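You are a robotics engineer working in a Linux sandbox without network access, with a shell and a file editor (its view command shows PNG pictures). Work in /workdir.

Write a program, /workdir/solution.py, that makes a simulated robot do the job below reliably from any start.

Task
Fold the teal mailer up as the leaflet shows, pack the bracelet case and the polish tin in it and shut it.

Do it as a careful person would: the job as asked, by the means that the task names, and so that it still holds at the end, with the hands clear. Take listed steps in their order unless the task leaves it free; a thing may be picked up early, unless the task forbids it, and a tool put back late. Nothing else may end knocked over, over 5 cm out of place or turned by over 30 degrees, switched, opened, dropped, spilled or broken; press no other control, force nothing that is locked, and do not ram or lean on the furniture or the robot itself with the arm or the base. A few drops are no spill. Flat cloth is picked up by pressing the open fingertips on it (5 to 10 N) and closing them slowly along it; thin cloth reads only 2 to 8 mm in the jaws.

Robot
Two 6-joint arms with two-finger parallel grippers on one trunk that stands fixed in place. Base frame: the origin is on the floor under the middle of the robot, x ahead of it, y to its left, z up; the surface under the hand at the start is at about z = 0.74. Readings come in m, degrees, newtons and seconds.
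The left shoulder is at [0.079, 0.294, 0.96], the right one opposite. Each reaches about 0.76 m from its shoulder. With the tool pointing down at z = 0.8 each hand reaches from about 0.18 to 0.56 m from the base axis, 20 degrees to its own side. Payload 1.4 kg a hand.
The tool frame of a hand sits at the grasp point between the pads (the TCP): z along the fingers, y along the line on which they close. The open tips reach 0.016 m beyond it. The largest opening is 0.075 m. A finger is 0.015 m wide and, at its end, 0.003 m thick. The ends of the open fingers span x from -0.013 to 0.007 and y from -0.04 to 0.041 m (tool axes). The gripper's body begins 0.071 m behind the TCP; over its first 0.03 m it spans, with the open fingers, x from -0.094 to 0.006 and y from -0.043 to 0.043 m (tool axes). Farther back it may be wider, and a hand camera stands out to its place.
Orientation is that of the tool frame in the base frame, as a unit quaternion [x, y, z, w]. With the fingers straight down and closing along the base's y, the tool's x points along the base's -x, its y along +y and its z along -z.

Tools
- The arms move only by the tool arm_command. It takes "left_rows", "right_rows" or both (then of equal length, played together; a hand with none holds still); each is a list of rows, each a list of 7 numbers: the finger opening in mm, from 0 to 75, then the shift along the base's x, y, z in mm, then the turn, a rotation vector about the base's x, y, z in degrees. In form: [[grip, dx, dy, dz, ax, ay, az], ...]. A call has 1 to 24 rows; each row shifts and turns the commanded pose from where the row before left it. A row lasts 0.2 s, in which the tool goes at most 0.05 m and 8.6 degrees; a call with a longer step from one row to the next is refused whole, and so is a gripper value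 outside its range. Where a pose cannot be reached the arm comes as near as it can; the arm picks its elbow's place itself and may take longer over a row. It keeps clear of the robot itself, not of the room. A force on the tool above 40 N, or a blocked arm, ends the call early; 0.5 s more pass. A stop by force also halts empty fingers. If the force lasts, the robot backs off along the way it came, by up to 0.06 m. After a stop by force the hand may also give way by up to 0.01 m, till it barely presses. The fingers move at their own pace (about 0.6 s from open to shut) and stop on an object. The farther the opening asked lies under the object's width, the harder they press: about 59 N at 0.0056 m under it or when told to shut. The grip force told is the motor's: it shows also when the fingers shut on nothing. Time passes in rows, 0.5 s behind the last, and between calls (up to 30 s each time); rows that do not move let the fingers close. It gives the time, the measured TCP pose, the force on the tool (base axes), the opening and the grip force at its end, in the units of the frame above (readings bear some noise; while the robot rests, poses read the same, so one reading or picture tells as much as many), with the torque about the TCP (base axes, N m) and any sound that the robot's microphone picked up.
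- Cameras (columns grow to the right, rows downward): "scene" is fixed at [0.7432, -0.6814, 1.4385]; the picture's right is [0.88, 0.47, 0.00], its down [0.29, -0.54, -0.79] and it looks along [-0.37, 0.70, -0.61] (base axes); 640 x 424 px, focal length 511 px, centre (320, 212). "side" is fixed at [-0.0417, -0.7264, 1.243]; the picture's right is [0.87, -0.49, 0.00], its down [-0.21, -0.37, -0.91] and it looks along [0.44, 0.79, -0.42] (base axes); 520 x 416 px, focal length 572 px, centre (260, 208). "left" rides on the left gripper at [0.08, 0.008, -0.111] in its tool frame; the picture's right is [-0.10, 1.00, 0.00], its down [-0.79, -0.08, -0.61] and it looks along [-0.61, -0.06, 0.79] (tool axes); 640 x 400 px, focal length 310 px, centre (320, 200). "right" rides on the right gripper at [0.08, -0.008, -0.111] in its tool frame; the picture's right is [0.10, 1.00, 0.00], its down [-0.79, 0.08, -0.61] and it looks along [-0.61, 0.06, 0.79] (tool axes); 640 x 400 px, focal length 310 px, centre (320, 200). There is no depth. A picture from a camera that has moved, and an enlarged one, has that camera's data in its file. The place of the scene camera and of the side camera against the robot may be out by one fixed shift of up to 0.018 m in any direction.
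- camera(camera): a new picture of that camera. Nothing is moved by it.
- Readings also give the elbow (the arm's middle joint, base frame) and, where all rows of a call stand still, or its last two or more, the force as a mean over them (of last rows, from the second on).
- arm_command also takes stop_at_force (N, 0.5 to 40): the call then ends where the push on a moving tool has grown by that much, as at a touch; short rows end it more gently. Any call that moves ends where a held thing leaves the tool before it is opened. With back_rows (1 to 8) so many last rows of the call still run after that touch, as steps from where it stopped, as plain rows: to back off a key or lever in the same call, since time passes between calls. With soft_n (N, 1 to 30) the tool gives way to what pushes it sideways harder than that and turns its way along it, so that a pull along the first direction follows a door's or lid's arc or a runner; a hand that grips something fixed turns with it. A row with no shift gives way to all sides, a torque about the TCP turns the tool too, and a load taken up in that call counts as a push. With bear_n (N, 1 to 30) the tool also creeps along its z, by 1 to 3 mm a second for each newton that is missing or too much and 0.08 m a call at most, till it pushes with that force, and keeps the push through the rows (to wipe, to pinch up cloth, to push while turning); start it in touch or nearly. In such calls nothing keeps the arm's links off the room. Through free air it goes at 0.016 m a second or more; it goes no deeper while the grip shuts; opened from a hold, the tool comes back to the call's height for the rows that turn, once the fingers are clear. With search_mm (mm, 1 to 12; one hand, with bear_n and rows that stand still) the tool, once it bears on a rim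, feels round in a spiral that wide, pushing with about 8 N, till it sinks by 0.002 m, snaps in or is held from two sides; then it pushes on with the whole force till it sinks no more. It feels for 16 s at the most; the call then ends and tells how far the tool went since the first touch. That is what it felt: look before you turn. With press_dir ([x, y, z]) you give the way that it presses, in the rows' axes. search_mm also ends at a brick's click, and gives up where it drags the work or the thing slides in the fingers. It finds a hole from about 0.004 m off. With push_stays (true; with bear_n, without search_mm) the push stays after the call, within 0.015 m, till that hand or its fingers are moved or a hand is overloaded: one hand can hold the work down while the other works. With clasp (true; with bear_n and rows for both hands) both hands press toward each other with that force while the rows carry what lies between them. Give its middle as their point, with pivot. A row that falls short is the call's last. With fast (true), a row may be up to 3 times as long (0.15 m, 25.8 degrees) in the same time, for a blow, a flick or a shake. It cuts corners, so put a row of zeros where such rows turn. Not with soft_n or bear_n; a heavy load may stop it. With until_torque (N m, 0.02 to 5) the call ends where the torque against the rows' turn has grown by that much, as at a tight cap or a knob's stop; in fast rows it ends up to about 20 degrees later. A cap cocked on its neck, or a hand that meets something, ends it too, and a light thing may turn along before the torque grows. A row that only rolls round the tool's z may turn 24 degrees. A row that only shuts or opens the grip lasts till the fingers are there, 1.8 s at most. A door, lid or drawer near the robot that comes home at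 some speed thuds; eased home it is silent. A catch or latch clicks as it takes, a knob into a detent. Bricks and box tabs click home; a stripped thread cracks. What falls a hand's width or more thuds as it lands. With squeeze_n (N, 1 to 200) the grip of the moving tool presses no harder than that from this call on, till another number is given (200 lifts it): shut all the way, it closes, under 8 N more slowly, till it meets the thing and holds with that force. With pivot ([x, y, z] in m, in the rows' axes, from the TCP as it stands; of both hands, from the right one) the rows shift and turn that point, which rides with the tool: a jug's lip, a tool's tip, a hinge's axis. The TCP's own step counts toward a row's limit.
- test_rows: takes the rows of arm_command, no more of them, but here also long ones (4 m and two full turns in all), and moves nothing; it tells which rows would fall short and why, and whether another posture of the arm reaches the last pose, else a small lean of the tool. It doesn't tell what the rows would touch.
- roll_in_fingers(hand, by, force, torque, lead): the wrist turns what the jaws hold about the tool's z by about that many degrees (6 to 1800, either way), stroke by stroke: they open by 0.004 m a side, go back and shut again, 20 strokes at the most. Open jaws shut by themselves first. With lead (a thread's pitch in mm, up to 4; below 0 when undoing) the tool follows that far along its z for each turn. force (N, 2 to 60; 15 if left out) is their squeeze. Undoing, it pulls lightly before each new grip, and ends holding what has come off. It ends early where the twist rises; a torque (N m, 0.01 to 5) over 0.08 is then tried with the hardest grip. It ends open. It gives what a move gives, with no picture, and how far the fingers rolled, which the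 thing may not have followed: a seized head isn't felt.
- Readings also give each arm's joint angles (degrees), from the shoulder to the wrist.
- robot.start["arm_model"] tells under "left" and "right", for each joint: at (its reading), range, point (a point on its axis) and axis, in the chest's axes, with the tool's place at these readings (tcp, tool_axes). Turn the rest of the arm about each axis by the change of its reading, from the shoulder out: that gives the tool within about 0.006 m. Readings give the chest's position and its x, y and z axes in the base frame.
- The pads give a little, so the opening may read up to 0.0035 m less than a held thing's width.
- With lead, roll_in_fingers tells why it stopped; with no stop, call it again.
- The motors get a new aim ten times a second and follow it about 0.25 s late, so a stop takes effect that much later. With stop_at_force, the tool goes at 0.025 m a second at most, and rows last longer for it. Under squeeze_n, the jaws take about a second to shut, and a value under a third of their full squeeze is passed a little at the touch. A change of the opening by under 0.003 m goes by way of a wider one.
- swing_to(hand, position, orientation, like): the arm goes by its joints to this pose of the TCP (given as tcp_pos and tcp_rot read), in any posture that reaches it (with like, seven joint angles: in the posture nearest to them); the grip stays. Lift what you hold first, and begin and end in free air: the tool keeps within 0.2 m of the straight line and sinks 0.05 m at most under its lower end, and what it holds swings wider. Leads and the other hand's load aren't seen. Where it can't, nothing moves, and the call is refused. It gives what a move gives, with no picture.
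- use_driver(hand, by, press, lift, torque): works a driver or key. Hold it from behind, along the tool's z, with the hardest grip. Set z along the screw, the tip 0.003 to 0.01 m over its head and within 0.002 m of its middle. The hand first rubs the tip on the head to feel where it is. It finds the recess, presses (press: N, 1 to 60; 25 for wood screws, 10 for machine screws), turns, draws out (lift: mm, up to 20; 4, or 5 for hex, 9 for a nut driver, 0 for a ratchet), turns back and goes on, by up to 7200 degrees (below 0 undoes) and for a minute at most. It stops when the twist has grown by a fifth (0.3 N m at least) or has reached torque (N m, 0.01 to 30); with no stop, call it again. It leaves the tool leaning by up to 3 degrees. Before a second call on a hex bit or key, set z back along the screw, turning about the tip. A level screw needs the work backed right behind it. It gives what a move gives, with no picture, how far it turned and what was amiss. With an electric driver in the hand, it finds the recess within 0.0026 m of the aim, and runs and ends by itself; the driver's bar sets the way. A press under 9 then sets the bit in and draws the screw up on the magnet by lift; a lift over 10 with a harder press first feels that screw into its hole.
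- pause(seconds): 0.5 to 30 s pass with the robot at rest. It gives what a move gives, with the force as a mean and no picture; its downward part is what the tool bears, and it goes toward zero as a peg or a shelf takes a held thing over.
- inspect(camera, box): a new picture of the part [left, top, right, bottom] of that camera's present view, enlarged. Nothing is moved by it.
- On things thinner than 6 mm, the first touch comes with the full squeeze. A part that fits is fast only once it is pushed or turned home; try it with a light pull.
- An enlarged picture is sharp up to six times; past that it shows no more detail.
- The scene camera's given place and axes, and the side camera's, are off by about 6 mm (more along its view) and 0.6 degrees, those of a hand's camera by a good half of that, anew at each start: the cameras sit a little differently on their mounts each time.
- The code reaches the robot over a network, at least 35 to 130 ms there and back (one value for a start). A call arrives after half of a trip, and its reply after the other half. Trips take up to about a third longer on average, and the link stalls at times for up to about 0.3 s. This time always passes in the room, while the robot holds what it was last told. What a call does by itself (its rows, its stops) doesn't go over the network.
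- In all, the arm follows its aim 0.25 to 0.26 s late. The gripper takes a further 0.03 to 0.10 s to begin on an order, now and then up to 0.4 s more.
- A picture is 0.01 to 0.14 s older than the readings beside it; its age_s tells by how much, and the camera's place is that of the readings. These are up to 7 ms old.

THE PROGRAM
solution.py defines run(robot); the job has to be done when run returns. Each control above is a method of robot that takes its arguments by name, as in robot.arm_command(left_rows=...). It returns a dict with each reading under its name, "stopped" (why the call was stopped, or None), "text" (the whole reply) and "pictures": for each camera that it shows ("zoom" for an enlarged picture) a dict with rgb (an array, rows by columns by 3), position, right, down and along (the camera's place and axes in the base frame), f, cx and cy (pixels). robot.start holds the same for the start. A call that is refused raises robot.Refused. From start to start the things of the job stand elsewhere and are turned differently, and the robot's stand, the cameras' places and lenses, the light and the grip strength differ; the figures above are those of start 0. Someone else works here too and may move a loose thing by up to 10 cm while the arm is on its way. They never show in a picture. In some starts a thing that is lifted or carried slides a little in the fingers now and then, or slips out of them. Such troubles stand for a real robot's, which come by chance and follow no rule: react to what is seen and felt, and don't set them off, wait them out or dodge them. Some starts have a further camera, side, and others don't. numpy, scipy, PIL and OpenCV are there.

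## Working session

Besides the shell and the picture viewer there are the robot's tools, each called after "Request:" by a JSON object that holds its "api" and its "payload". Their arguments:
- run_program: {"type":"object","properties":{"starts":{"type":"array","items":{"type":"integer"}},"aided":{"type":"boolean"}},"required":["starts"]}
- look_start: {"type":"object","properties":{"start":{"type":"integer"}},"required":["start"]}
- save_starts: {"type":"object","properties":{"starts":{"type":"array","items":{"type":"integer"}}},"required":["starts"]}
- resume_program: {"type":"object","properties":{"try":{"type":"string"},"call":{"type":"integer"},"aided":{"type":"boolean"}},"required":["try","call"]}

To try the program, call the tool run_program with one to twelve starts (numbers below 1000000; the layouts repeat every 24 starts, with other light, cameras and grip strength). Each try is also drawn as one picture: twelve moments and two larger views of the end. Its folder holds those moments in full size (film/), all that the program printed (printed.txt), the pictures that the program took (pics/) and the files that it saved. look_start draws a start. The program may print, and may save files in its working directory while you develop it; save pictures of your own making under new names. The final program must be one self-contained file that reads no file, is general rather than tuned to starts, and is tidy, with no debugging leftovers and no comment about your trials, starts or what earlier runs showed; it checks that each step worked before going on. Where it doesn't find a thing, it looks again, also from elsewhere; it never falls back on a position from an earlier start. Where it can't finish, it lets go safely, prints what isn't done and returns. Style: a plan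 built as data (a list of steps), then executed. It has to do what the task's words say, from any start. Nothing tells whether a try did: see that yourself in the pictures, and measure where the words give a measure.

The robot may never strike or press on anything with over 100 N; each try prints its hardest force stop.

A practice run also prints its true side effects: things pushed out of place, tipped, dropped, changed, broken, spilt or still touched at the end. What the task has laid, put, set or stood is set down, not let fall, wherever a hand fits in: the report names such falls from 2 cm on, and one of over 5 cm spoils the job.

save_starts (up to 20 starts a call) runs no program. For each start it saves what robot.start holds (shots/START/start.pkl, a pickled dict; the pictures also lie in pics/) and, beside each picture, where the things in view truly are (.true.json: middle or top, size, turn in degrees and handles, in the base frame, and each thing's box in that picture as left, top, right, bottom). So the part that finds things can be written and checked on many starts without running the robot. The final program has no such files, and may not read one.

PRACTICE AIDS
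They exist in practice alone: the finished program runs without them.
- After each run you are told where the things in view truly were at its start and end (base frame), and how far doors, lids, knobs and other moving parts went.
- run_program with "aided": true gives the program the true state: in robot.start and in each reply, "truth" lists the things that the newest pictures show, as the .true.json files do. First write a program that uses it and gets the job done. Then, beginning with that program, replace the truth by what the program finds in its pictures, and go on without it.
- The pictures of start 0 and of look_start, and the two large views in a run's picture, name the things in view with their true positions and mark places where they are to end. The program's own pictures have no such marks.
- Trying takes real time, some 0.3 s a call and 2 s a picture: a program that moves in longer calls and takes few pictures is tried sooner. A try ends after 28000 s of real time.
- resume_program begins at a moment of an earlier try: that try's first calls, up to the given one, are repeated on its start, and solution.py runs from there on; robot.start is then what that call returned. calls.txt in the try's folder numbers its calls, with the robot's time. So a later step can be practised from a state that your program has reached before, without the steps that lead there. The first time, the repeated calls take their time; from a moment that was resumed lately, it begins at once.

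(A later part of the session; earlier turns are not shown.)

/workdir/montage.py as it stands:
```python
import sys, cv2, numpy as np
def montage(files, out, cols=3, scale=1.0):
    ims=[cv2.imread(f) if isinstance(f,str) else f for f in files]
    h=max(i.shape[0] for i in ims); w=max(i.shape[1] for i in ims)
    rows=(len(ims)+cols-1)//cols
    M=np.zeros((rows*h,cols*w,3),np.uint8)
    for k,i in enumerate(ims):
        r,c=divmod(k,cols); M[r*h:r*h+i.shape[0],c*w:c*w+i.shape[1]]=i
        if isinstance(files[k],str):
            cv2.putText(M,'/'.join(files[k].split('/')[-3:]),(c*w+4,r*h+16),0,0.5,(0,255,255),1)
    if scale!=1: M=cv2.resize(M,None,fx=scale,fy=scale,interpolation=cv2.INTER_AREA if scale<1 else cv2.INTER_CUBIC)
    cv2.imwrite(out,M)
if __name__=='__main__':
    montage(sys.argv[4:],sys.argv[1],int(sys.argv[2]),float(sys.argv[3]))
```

View /workdir/pics/m.png

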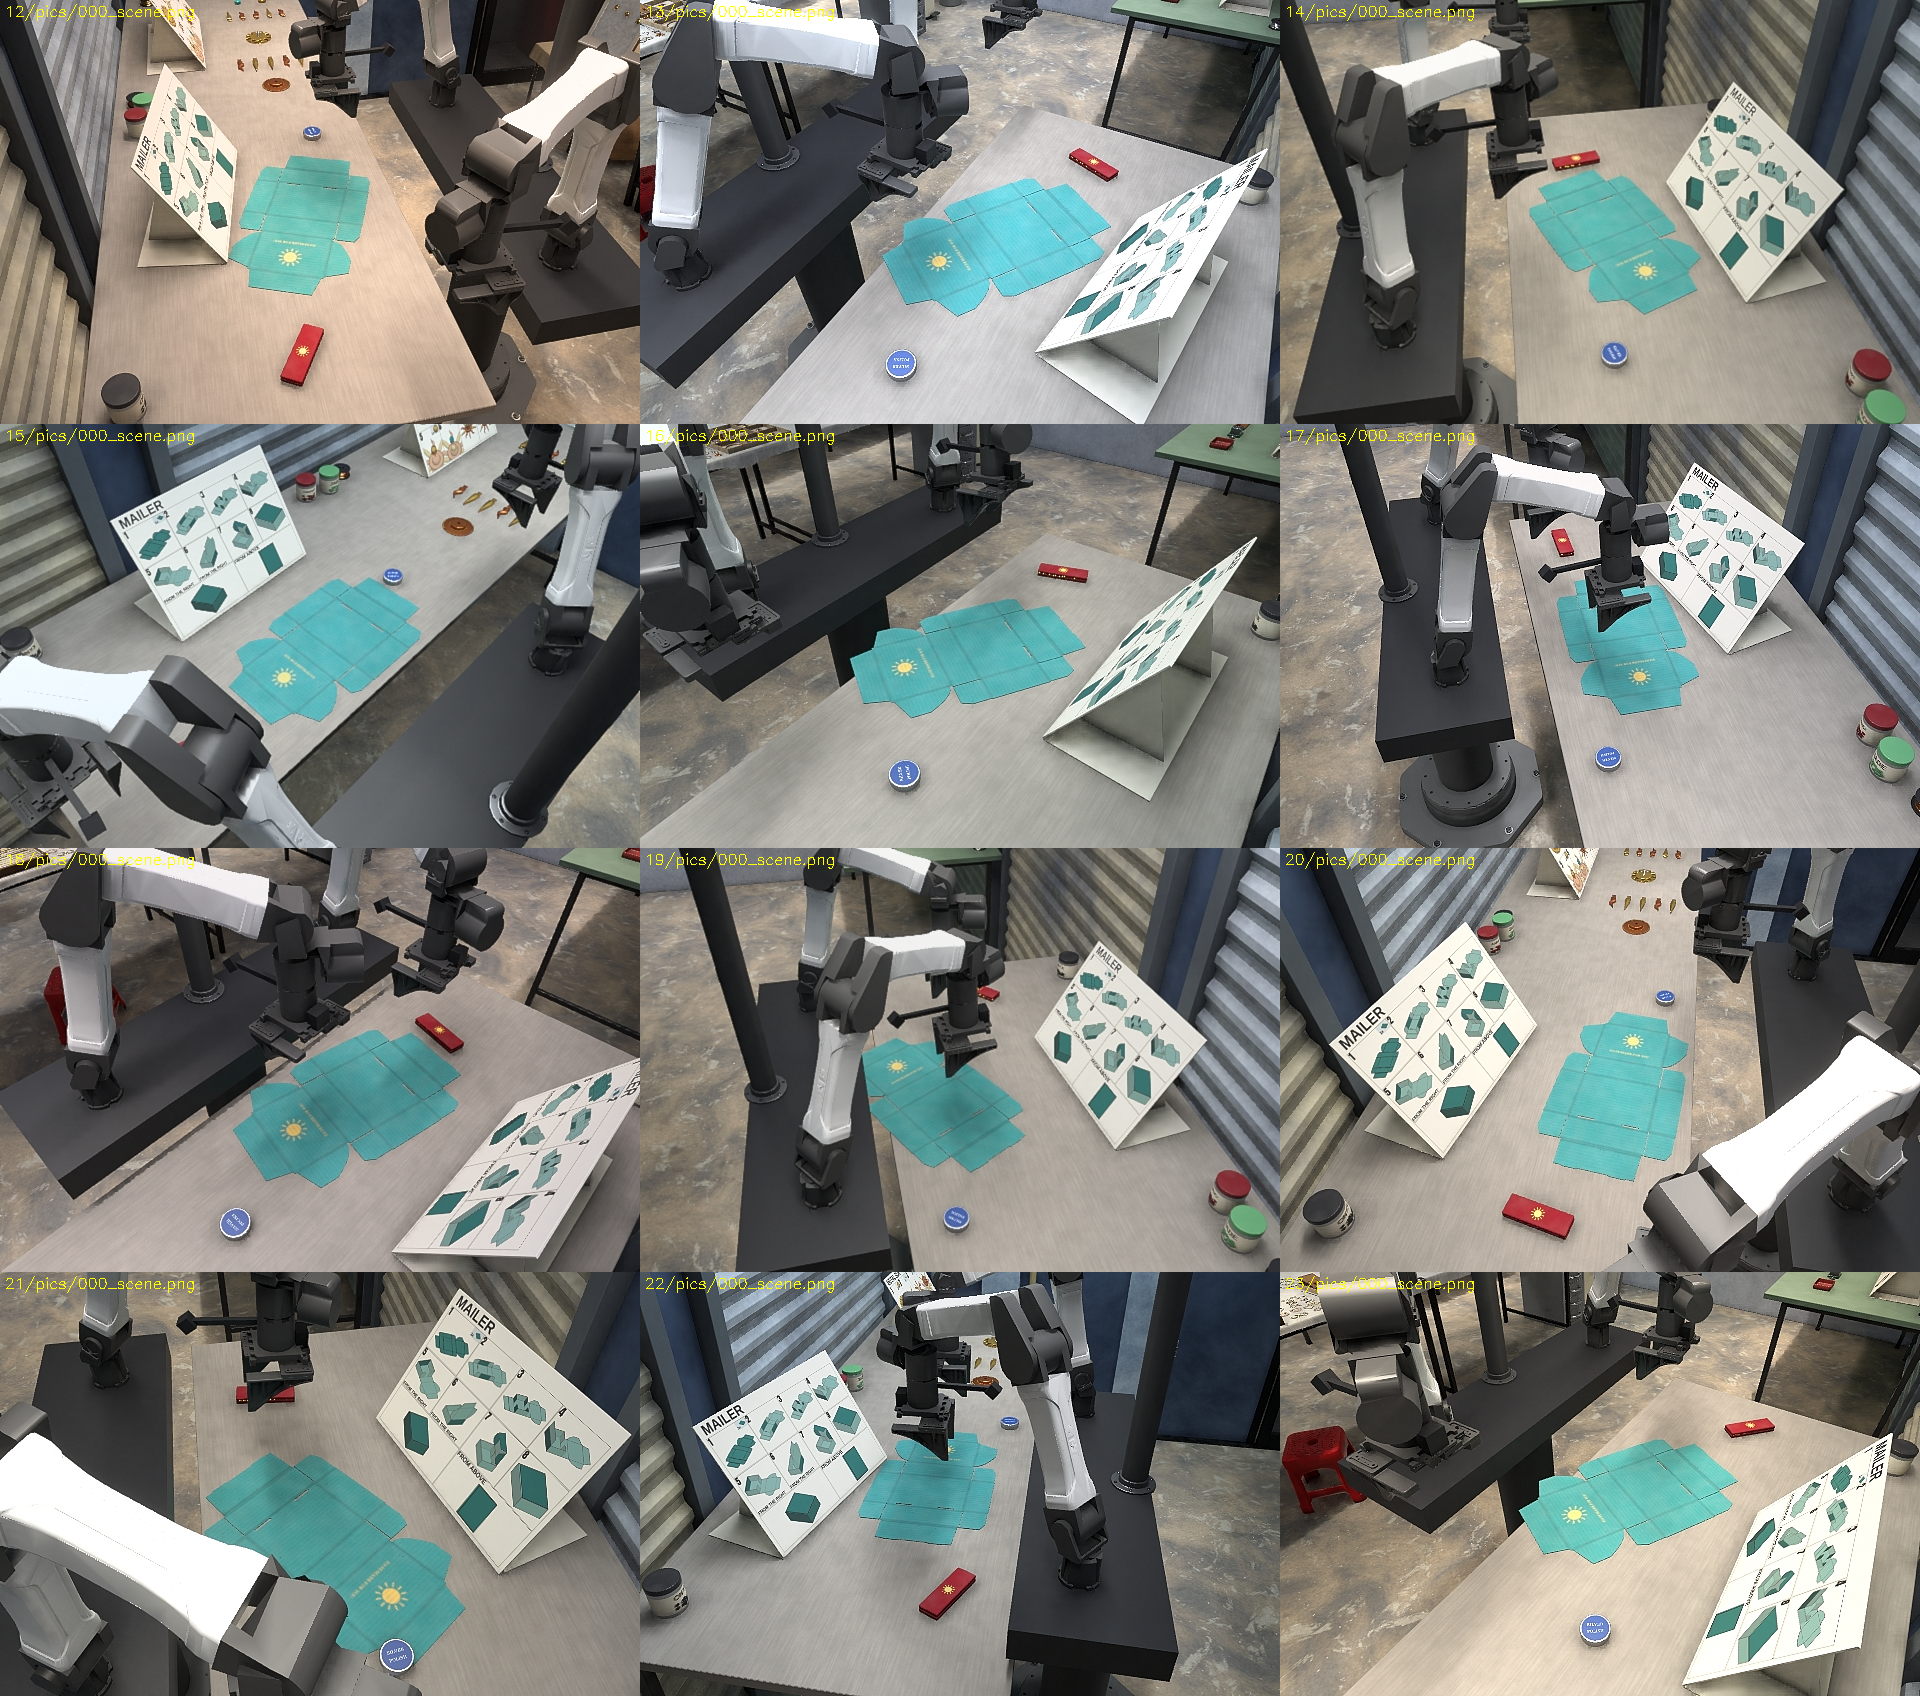

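Request:
{"api": "run_program", "payload": {"starts": [5], "aided": true}}

```text
start 5: the program ran to its end; ended at 0 s after 5 calls; force stops 0; side effects: none; picture: runs/003_start5/film.png
truly, at the start (base frame, m): teal mailer middle [0.37, 0.046, 0.741], turned -3.0 degrees; bracelet case middle [0.614, 0.385, 0.748], turned 66.0 degrees; teal mailer inside top [0.37, 0.047, 0.742], turned -3.0 degrees; polish tin middle [0.549, -0.308, 0.748], turned 100.0 degrees; teal mailer back wall middle [0.374, 0.139, 0.741], turned to -0.0 degrees (shut 90.0, open 0.0); teal mailer lid middle [0.378, 0.228, 0.741], turned to 0.0 degrees (shut 90.0, open 0.0); teal mailer left back ear middle [0.26, 0.143, 0.741], turned to 0.0 degrees (shut 90.0, open 0.0); teal mailer left lid wing middle [0.275, 0.237, 0.741], turned to 0.0 degrees (shut 90.0, open 0.0); teal mailer right back ear middle [0.488, 0.132, 0.741], turned to 0.0 degrees (shut 90.0, open 0.0); teal mailer right lid wing middle [0.482, 0.227, 0.741], turned to 0.0 degrees (shut 90.0, open 0.0); teal mailer lid flap middle [0.382, 0.314, 0.741], turned to -0.0 degrees (shut 90.0, open 0.0); teal mailer left side middle [0.256, 0.051, 0.741], turned to -0.0 degrees (shut 90.0, open 0.0); teal mailer right side middle [0.484, 0.041, 0.741], turned to -0.0 degrees (shut 90.0, open 0.0); teal mailer front wall middle [0.366, -0.047, 0.741], turned to -0.0 degrees (shut 90.0, open 0.0); teal mailer left front ear middle [0.252, -0.04, 0.741], turned to -0.0 degrees (shut 90.0, open 0.0); teal mailer wall top middle [0.364, -0.078, 0.741], turned to -0.0 degrees (shut 90.0, open 0.0)
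truly, at the end (base frame, m): teal mailer middle [0.37, 0.046, 0.741], turned -3.0 degrees; bracelet case middle [0.614, 0.385, 0.748], turned 66.0 degrees; teal mailer inside top [0.37, 0.047, 0.742], turned -3.0 degrees; polish tin middle [0.549, -0.308, 0.748], turned 100.0 degrees; teal mailer back wall middle [0.374, 0.139, 0.741], turned to -0.0 degrees (shut 90.0, open 0.0); teal mailer lid middle [0.378, 0.228, 0.741], turned to 0.0 degrees (shut 90.0, open 0.0); teal mailer left back ear middle [0.26, 0.143, 0.741], turned to 0.0 degrees (shut 90.0, open 0.0); teal mailer left lid wing middle [0.275, 0.237, 0.741], turned to 0.0 degrees (shut 90.0, open 0.0); teal mailer right back ear middle [0.488, 0.132, 0.741], turned to 0.0 degrees (shut 90.0, open 0.0); teal mailer right lid wing middle [0.482, 0.227, 0.741], turned to 0.0 degrees (shut 90.0, open 0.0); teal mailer lid flap middle [0.382, 0.314, 0.741], turned to -0.0 degrees (shut 90.0, open 0.0); teal mailer left side middle [0.256, 0.051, 0.741], turned to -0.0 degrees (shut 90.0, open 0.0); teal mailer right side middle [0.484, 0.041, 0.741], turned to -0.0 degrees (shut 90.0, open 0.0); teal mailer front wall middle [0.366, -0.047, 0.741], turned to -0.0 degrees (shut 90.0, open 0.0); teal mailer left front ear middle [0.252, -0.04, 0.741], turned to -0.0 degrees (shut 90.0, open 0.0); teal mailer wall top middle [0.364, -0.078, 0.741], turned to -0.0 degrees (shut 90.0, open 0.0)
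truly, parts that move: teal mailer back wall turns from 90 (shut) to 0 (open) degrees: -0 at the start, -0 to -0 on the way, -0 at the end; teal mailer lid turns from 90 (shut) to 0 (open) degrees: 0 at the start, 0 to 0 on the way, 0 at the end; teal mailer left back ear turns from 90 (shut) to 0 (open) degrees: 0 at the start, 0 to 0 on the way, 0 at the end; teal mailer left lid wing turns from 90 (shut) to 0 (open) degrees: 0 at the start, 0 to 0 on the way, 0 at the end; teal mailer right back ear turns from 90 (shut) to 0 (open) degrees: 0 at the start, 0 to 0 on the way, 0 at the end; teal mailer right lid wing turns from 90 (shut) to 0 (open) degrees: 0 at the start, 0 to 0 on the way, 0 at the end; teal mailer lid flap turns from 90 (shut) to 0 (open) degrees: -0 at the start, -0 to -0 on the way, -0 at the end; teal mailer left side turns from 90 (shut) to 0 (open) degrees: -0 at the start, -0 to -0 on the way, -0 at the end
(424, 640, 3)
(424, 640, 3)
(424, 640, 3)
(424, 640, 3)
(424, 640, 3)
['Refused', '__class__', '__delattr__', '__dict__', '__dir__', '__doc__', '__eq__', '__firstlineno__', '__format__', '__ge__', '__getattr__', '__getattribute__', '__getstate__', '__gt__', '__hash__', '__init__', '__init_subclass__', '__le__', '__lt__', '__module__', '__ne__', '__new__', '__reduce__', '__reduce_ex__', '__repr__', '__setattr__', '__sizeof__', '__static_attributes__', '__str__', '__subclasshook__', '__weakref__', '_answer', '_n', 'start']
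```

```bash
cd /workdir; ls -R runs | head -50; cat runs/003_start5/calls.txt; python3 montage.py pics/m.png 2 1.3 runs/003_start5/pics/00[2-5]_zoom.png
```

```text
runs:
003_start5

runs/003_start5:
calls.txt
film
film.png
pics
printed.txt
solution.py

runs/003_start5/film:
00_0s.png
01_0s.png
02_0s.png
03_0s.png
04_0s.png
05_0s.png
06_0s.png
07_0s.png
08_0s.png
09_0s.png
10_0s.png
11_0s.png

runs/003_start5/pics:
000_left.json
000_left.png
000_right.json
000_right.png
000_scene.json
000_scene.png
000_side.json
000_side.png
001_zoom.json
001_zoom.png
002_zoom.json
002_zoom.png
003_zoom.json
003_zoom.png
004_zoom.json
004_zoom.png
005_zoom.json
005_zoom.png
1 0.1 s inspect
2 0.2 s inspect
3 0.2 s inspect
4 0.3 s inspect
5 0.4 s inspect
```

View /workdir/pics/m.png

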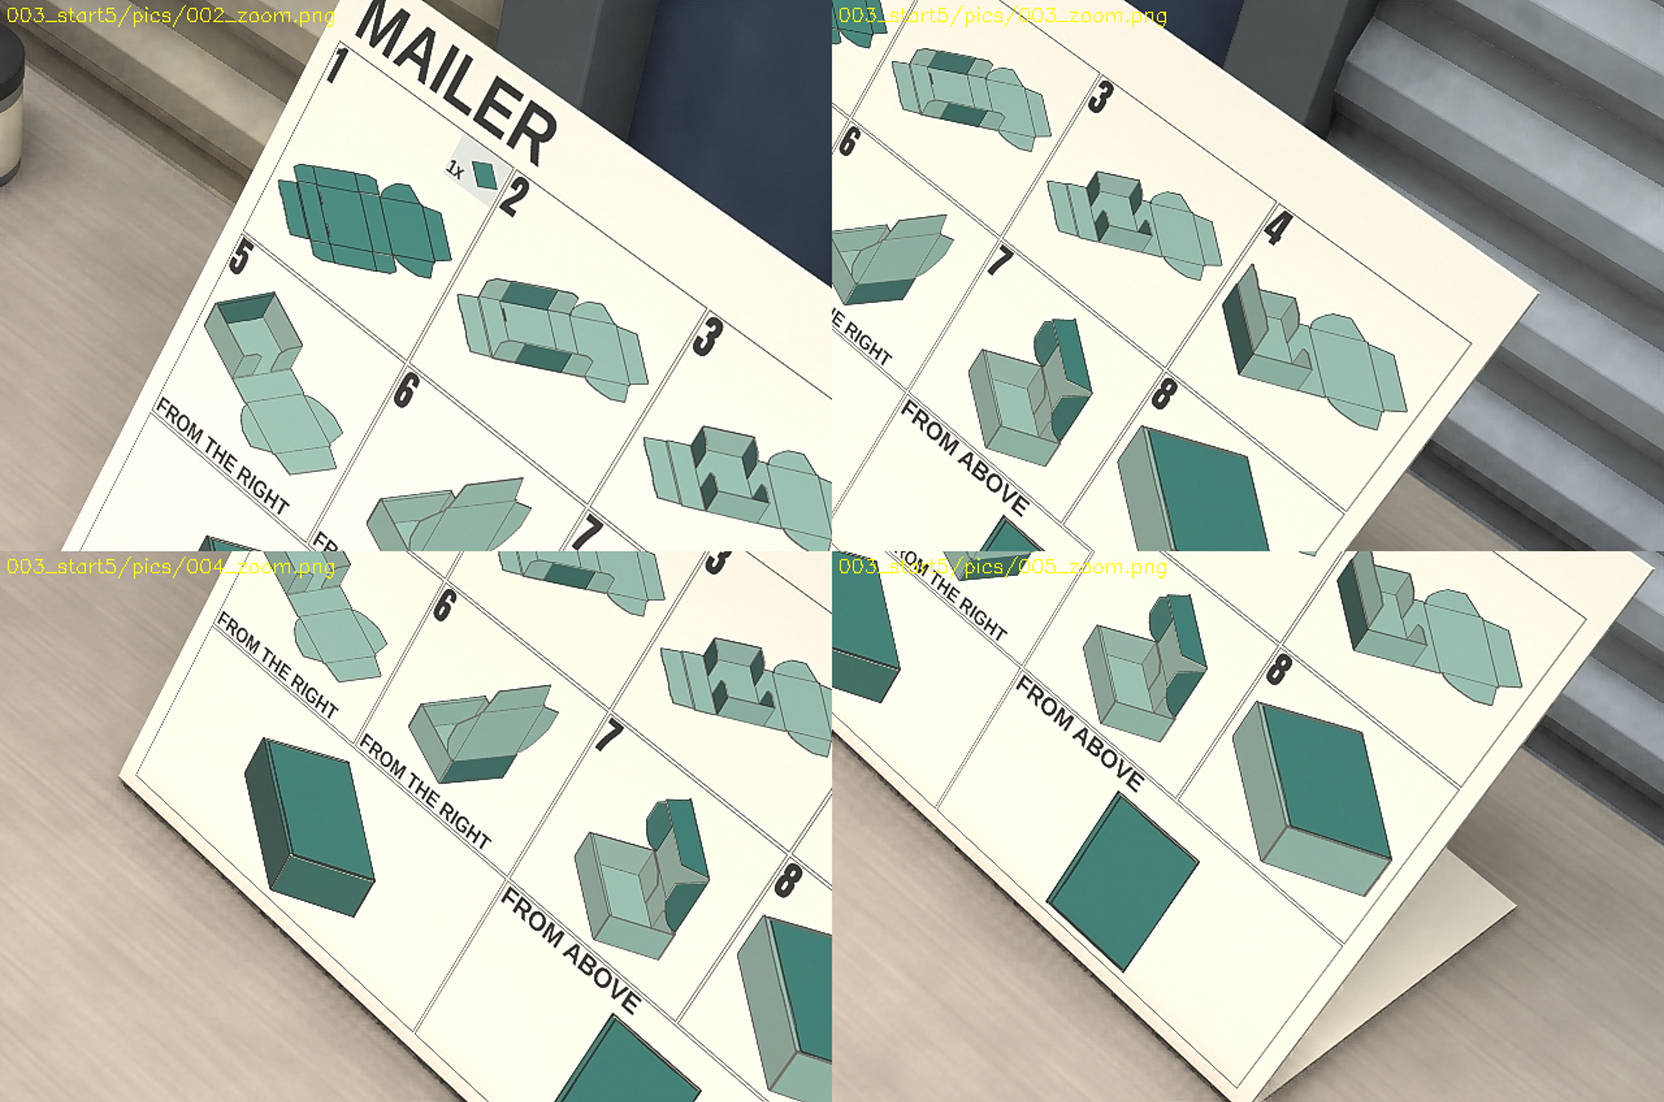

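```bash
cd /workdir; cat > solution.py <<'E'
import numpy as np
def run(robot):
    for box in ([0,170,90,230],[75,145,165,205],[130,105,210,165],[155,80,235,140],[55,105,125,155],[105,75,175,125]):
        r=robot.inspect(camera='scene',box=box)
    for box in ([245,150,480,335],[250,220,370,300],[300,250,420,330],[350,160,490,240],[340,200,470,290]):
        r=robot.inspect(camera='scene',box=box)
E
python3 - <<'E'
import json,glob,numpy as np
# geometry in mailer frame
G={}
for s in range(24):
    T={}
    for f in glob.glob(f'shots/{s}/pics/*.true.json'):
        for t in json.load(open(f))['things']: T[t['name']]=t
    m=T['teal mailer']; c=np.array(m['centre'][:2])
    # yaw from far parts
    far=[T[n]['centre'][:2] for n in ('teal mailer lid flap','teal mailer lid','teal mailer back wall') if n in T]
    near=[T[n]['centre'][:2] for n in ('teal mailer inner wall','teal mailer wall top','teal mailer front wall') if n in T]
    v=np.array(far[0])-np.array(near[0]); v/=np.linalg.norm(v); u=np.array([v[1],-v[0]])
    R=np.array([u,v])
    for n,t in T.items():
        if 'pivot' in t:
            G.setdefault(n,[]).append(np.r_[R@(np.array(t['centre'][:2])-c),R@(np.array(t['pivot'][:2])-c),R@np.array(t['axis'][:2])/1000,R@(np.array(t['handles'][0][:2])-c) if 'handles' in t else [0,0]])
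np.set_printoptions(precision=1,suppress=True,linewidth=200)
for n,g in sorted(G.items()): print(f'{n:30s}',len(g),np.mean(g,0)*1000)
E
```

```text
Traceback (most recent call last):
  File "<stdin>", line 12, in <module>
IndexError: list index out of range
```

Request:
{"api": "run_program", "payload": {"starts": [8], "aided": true}}

```text
start 8: the program ran to its end; ended at 2 s after 11 calls; force stops 0; side effects: none; picture: runs/004_start8/film.png
truly, at the start (base frame, m): teal mailer middle [0.421, 0.046, 0.741], turned 167.0 degrees; bracelet case middle [0.548, 0.357, 0.748], turned -2.0 degrees; teal mailer inside top [0.421, 0.045, 0.742], turned 167.0 degrees; polish tin middle [0.363, -0.313, 0.748], turned 94.0 degrees; teal mailer right front ear middle [0.331, 0.161, 0.741], turned to -0.0 degrees (shut 90.0, open 0.0); teal mailer right lid wing middle [0.277, -0.111, 0.741], turned to 0.0 degrees (shut 90.0, open 0.0); teal mailer right back ear middle [0.289, -0.017, 0.741], turned to 0.0 degrees (shut 90.0, open 0.0); teal mailer right side middle [0.309, 0.072, 0.741], turned to -0.0 degrees (shut 90.0, open 0.0); teal mailer lid middle [0.379, -0.132, 0.741], turned to -0.0 degrees (shut 90.0, open 0.0); teal mailer back wall middle [0.399, -0.045, 0.741], turned to -0.0 degrees (shut 90.0, open 0.0); teal mailer front wall middle [0.442, 0.137, 0.741], turned to -0.0 degrees (shut 90.0, open 0.0); teal mailer wall top middle [0.449, 0.167, 0.741], turned to -0.0 degrees (shut 90.0, open 0.0); teal mailer inner wall middle [0.456, 0.196, 0.741], turned to -0.0 degrees (shut 90.0, open 0.0); teal mailer lid flap middle [0.359, -0.215, 0.741], turned to -0.0 degrees (shut 90.0, open 0.0); teal mailer left lid wing middle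 [0.479, -0.159, 0.741], turned to 0.0 degrees (shut 90.0, open 0.0); teal mailer left back ear middle [0.511, -0.069, 0.741], turned to 0.0 degrees (shut 90.0, open 0.0)
truly, at the end (base frame, m): teal mailer middle [0.421, 0.046, 0.741], turned 167.0 degrees; bracelet case middle [0.548, 0.357, 0.748], turned -2.0 degrees; teal mailer inside top [0.421, 0.045, 0.742], turned 167.0 degrees; polish tin middle [0.363, -0.313, 0.748], turned 94.0 degrees; teal mailer right front ear middle [0.331, 0.161, 0.741], turned to -0.0 degrees (shut 90.0, open 0.0); teal mailer right lid wing middle [0.277, -0.111, 0.741], turned to 0.0 degrees (shut 90.0, open 0.0); teal mailer right back ear middle [0.289, -0.017, 0.741], turned to 0.0 degrees (shut 90.0, open 0.0); teal mailer right side middle [0.309, 0.072, 0.741], turned to -0.0 degrees (shut 90.0, open 0.0); teal mailer lid middle [0.379, -0.132, 0.741], turned to -0.0 degrees (shut 90.0, open 0.0); teal mailer back wall middle [0.399, -0.045, 0.741], turned to -0.0 degrees (shut 90.0, open 0.0); teal mailer front wall middle [0.442, 0.137, 0.741], turned to -0.0 degrees (shut 90.0, open 0.0); teal mailer wall top middle [0.449, 0.167, 0.741], turned to -0.0 degrees (shut 90.0, open 0.0); teal mailer inner wall middle [0.456, 0.196, 0.741], turned to -0.0 degrees (shut 90.0, open 0.0); teal mailer lid flap middle [0.359, -0.215, 0.741], turned to -0.0 degrees (shut 90.0, open 0.0); teal mailer left lid wing middle [0.479, -0.159, 0.741], turned to 0.0 degrees (shut 90.0, open 0.0); teal mailer left back ear middle [0.511, -0.069, 0.741], turned to 0.0 degrees (shut 90.0, open 0.0)
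truly, parts that move: teal mailer right front ear turns from 90 (shut) to 0 (open) degrees: -0 at the start, -0 to -0 on the way, -0 at the end; teal mailer right lid wing turns from 90 (shut) to 0 (open) degrees: 0 at the start, 0 to 0 on the way, 0 at the end; teal mailer right back ear turns from 90 (shut) to 0 (open) degrees: 0 at the start, 0 to 0 on the way, 0 at the end; teal mailer right side turns from 90 (shut) to 0 (open) degrees: -0 at the start, -0 to -0 on the way, -0 at the end; teal mailer lid turns from 90 (shut) to 0 (open) degrees: -0 at the start, -0 to -0 on the way, -0 at the end; teal mailer back wall turns from 90 (shut) to 0 (open) degrees: -0 at the start, -0 to -0 on the way, -0 at the end; teal mailer front wall turns from 90 (shut) to 0 (open) degrees: -0 at the start, -0 to -0 on the way, -0 at the end; teal mailer wall top turns from 90 (shut) to 0 (open) degrees: -0 at the start, -0 to -0 on the way, -0 at the end
```

```bash
cd /workdir; d=$(ls -d runs/*|tail -1); python3 montage.py pics/m.png 3 1 $d/pics/00[1-6]_zoom.png;  python3 montage.py pics/m2.png 2 1.2 $d/pics/00[8-9]_zoom.png $d/pics/01?_zoom.png
```

```text
(no output)
```

View /workdir/pics/m.png

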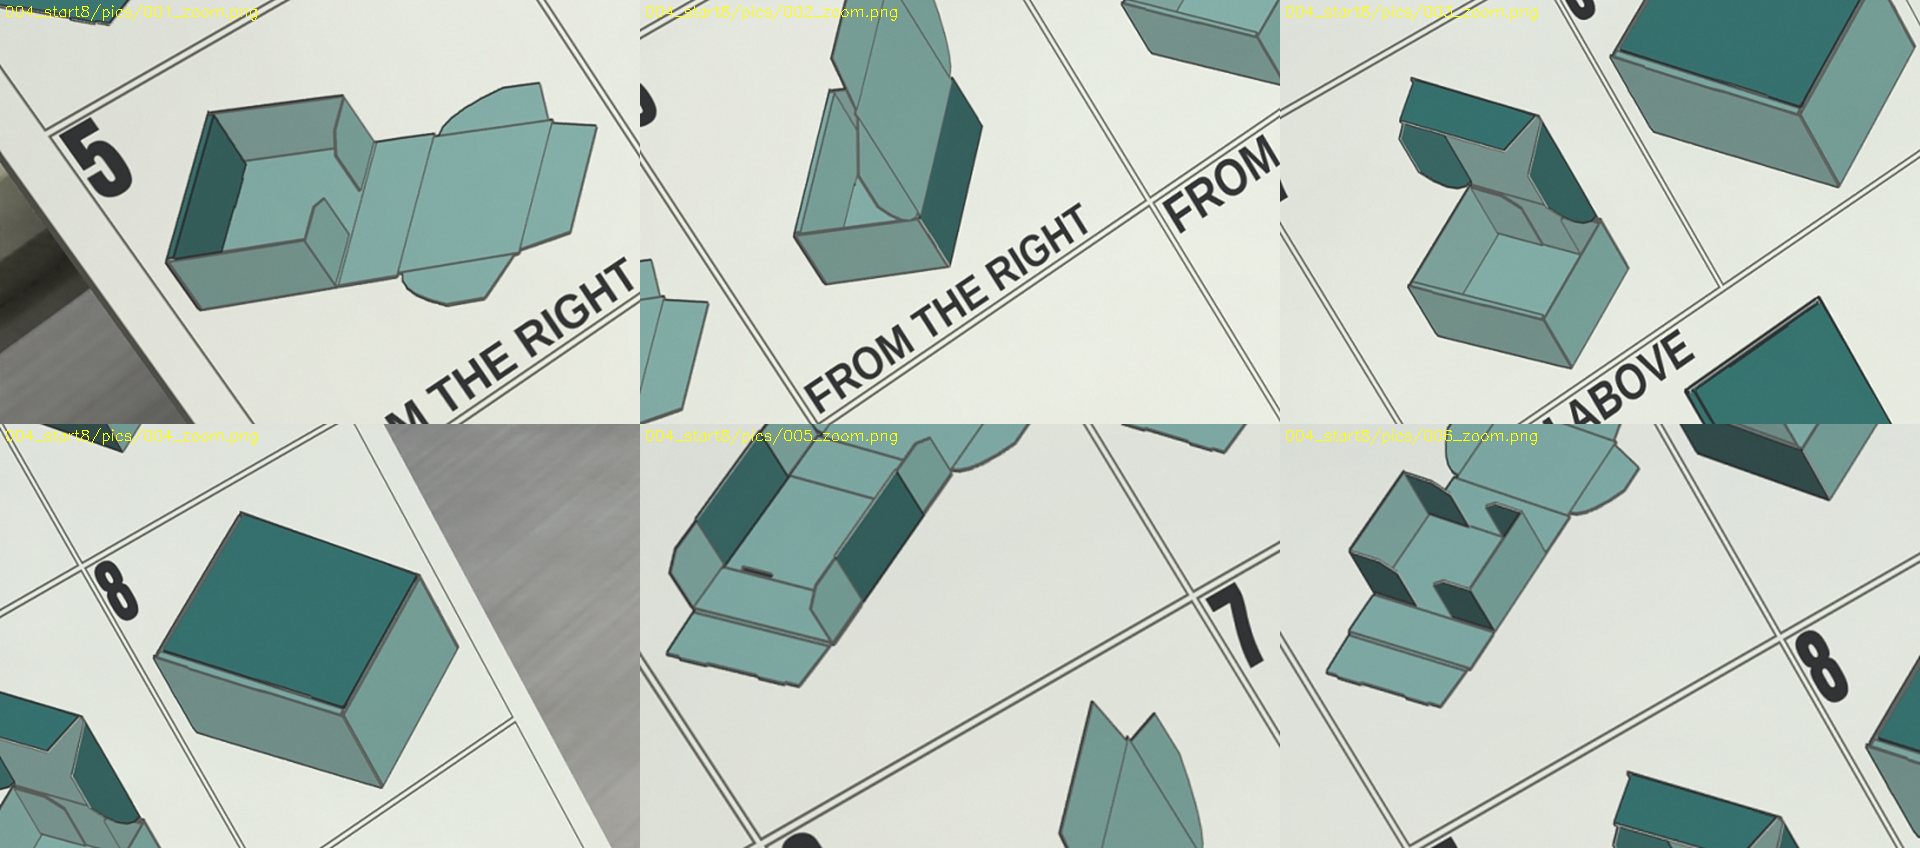

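View /workdir/pics/m2.png

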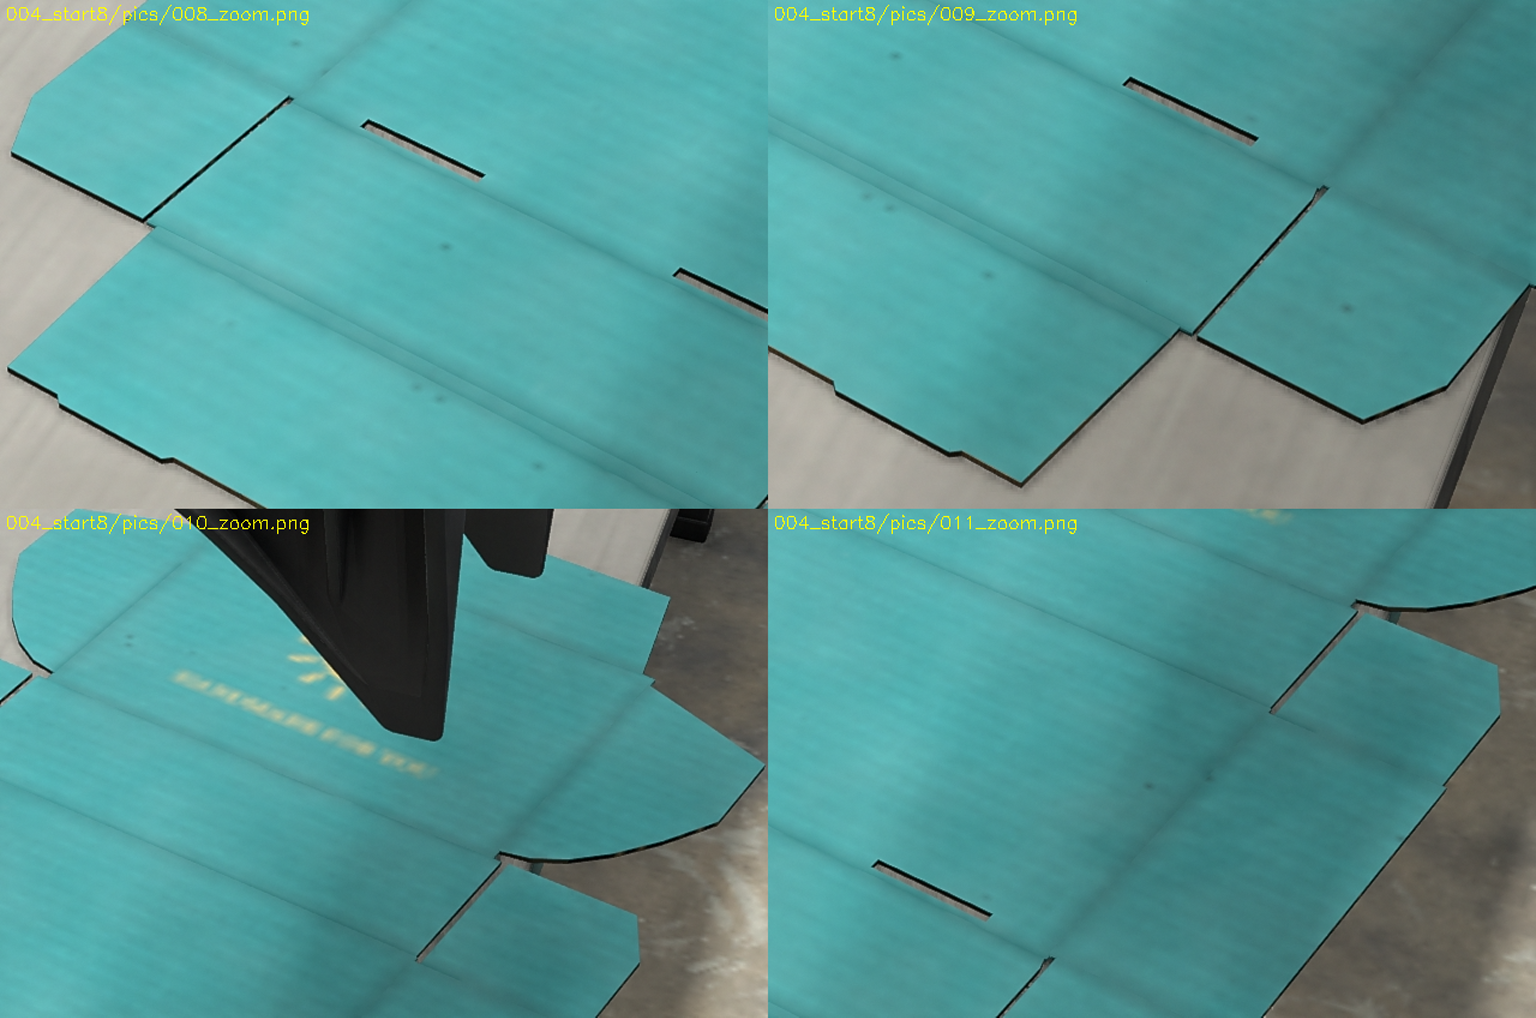

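```bash
cd /workdir; python3 - <<'E'
import json,glob,numpy as np,cv2
G={}
poses={}
for s in range(24):
    T={}
    for f in glob.glob(f'shots/{s}/pics/*.true.json'):
        for t in json.load(open(f))['things']: T[t['name']]=t
    m=T['teal mailer']; c=np.array(m['centre'][:2])
    far=[T[n]['centre'][:2] for n in ('teal mailer lid flap','teal mailer lid','teal mailer back wall','teal mailer') if n in T]
    near=[T[n]['centre'][:2] for n in ('teal mailer inner wall','teal mailer wall top','teal mailer front wall','teal mailer') if n in T]
    v=np.array(far[0])-np.array(near[0]); v/=np.linalg.norm(v); u=np.array([v[1],-v[0]])
    R=np.array([u,v]); poses[s]=(c,R)
    for n,t in T.items():
        if 'pivot' in t:
            G.setdefault(n,[]).append(np.r_[R@(np.array(t['centre'][:2])-c),R@(np.array(t['pivot'][:2])-c),R@np.array(t['axis'][:2])/1000,R@(np.array(t['handles'][0][:2])-c) if 'handles' in t else [0,0]])
np.set_printoptions(precision=1,suppress=True,linewidth=200)
for n,g in sorted(G.items()): print(f'{n:30s}',len(g),np.mean(g,0)*1000)
# rectify
def rect(s,fn,k=3):
    c,R=poses[s]; cam=json.load(open(fn+'.json')); im=cv2.imread(fn+'.png')
    U,V=np.meshgrid(np.arange(-170*k,170*k)/k,np.arange(320*k,-200*k,-1)/k)
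    P=np.zeros(U.shape+(3,)); P[...,:2]=c+(U[...,None]*R[0]+V[...,None]*R[1])/1000; P[...,2]=0.7416
    d=P-np.array(cam['position']); z=d@cam['along']
    return cv2.remap(im,(cam['cx']-.5+cam['f']*(d@cam['right'])/z).astype('f'),(cam['cy']-.5+cam['f']*(d@cam['down'])/z).astype('f'),cv2.INTER_CUBIC)
a=rect(13,'shots/13/pics/000_scene',2)
for x in range(-160,170,20):
    cv2.putText(a,str(x),((x+170)*2-10,1030),0,.35,(0,0,0))
    for y in range(-180,320,20):
        cv2.circle(a,((x+170)*2,(320-y)*2),1,(0,0,255),-1); cv2.putText(a,str(y),(0,(320-y)*2+3),0,.35,(0,0,0))
cv2.imwrite('pics/m.png',a)
E
```

```text
teal mailer back wall          21 [ 0.2 93.1  0.2 64.4  1.  -0.   0.   0. ]
teal mailer front wall         22 [  0.1 -93.2   0.1 -64.7  -1.    0.    0.    0. ]
teal mailer inner wall         16 [   0.1 -154.5    0.  -126.4   -1.     0.     0.1 -174.8]
teal mailer left back ear      16 [-114.1   91.5 -114.9   62.1    1.    -0.  -102.6  114.3]
teal mailer left front ear     11 [-114.1  -91.4 -114.9  -62.2   -1.     0.  -102.7 -114.1]
teal mailer left lid wing      14 [-103.6  186.   -82.2  183.    -0.     1.  -124.3  200.6]
teal mailer left side          14 [-114.3    0.   -85.9   -0.1    0.     1.     0.     0. ]
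teal mailer lid                20 [  0.  182.6   0.2 121.4   1.   -0.    0.    0. ]
teal mailer lid flap           22 [  0.  268.    0.1 243.5   1.   -0.    0.2 285.6]
teal mailer right back ear     21 [114.4  91.5 115.2  62.2   1.   -0.  110.  114.2]
teal mailer right front ear    20 [ 114.5  -91.7  115.2  -62.3   -1.     0.   110.1 -114.2]
teal mailer right lid wing     21 [103.9 186.1  82.5 183.   -0.   -1.  124.6 200.5]
teal mailer right side         20 [114.7   0.   86.1  -0.2  -0.   -1.    0.    0. ]
teal mailer wall top           19 [   0.  -124.2    0.  -121.7   -1.     0.     0.     0. ]
```

View /workdir/pics/m.png

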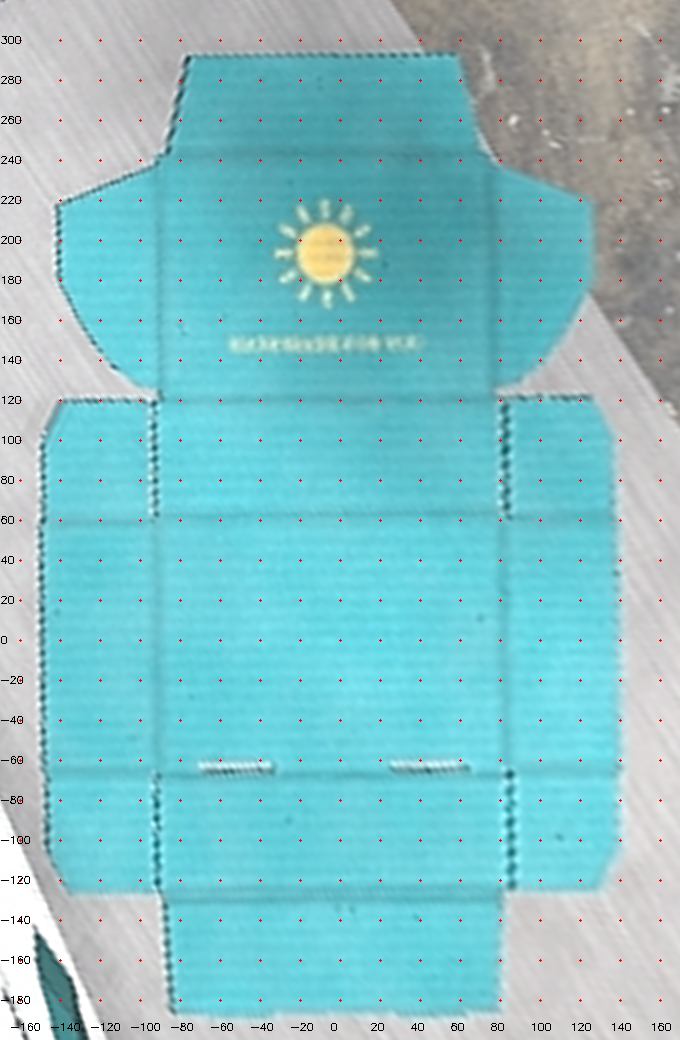

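```bash
cd /workdir
cat > solution.py <<'E'
import numpy as np, time
def run(robot):
    t=time.time()
    r=robot.arm_command(left_rows=[[75,0,-10,-5,0,0,0]]*10)
    print(r['text']); print(r.keys(), r['pictures'].keys(), time.time()-t); t=time.time()
    r=robot.arm_command(left_rows=[[0,0,0,0,0,0,0]]*4)
    print(r['text'],time.time()-t); t=time.time()
    r=robot.arm_command(left_rows=[[0,0,0,-2,0,0,0]])
    print(r['left_tcp_pos'],time.time()-t); t=time.time()
    for i in range(5):
        r=robot.arm_command(left_rows=[[0,1,0,0,0,0,0]])
        print(r['left_tcp_pos'],r['left_wrist_force'],time.time()-t); t=time.time()
    r=robot.camera(camera='left');print(r['text'],r.keys(),time.time()-t); t=time.time()
    r=robot.inspect(camera='scene',box=[290,50,450,200])
    r=robot.inspect(camera='side',box=[150,20,350,220])
    r=robot.inspect(camera='left',box=[240,120,400,220])
    print(robot.test_rows(left_rows=[[0,400,0,-100,0,0,0]])['text'])
    r=robot.arm_command(left_rows=[[0,0,0,-20,0,0,0]]*10,stop_at_force=5)
    print(r['text'],time.time()-t); t=time.time()
E
```

```text
(no output)
```

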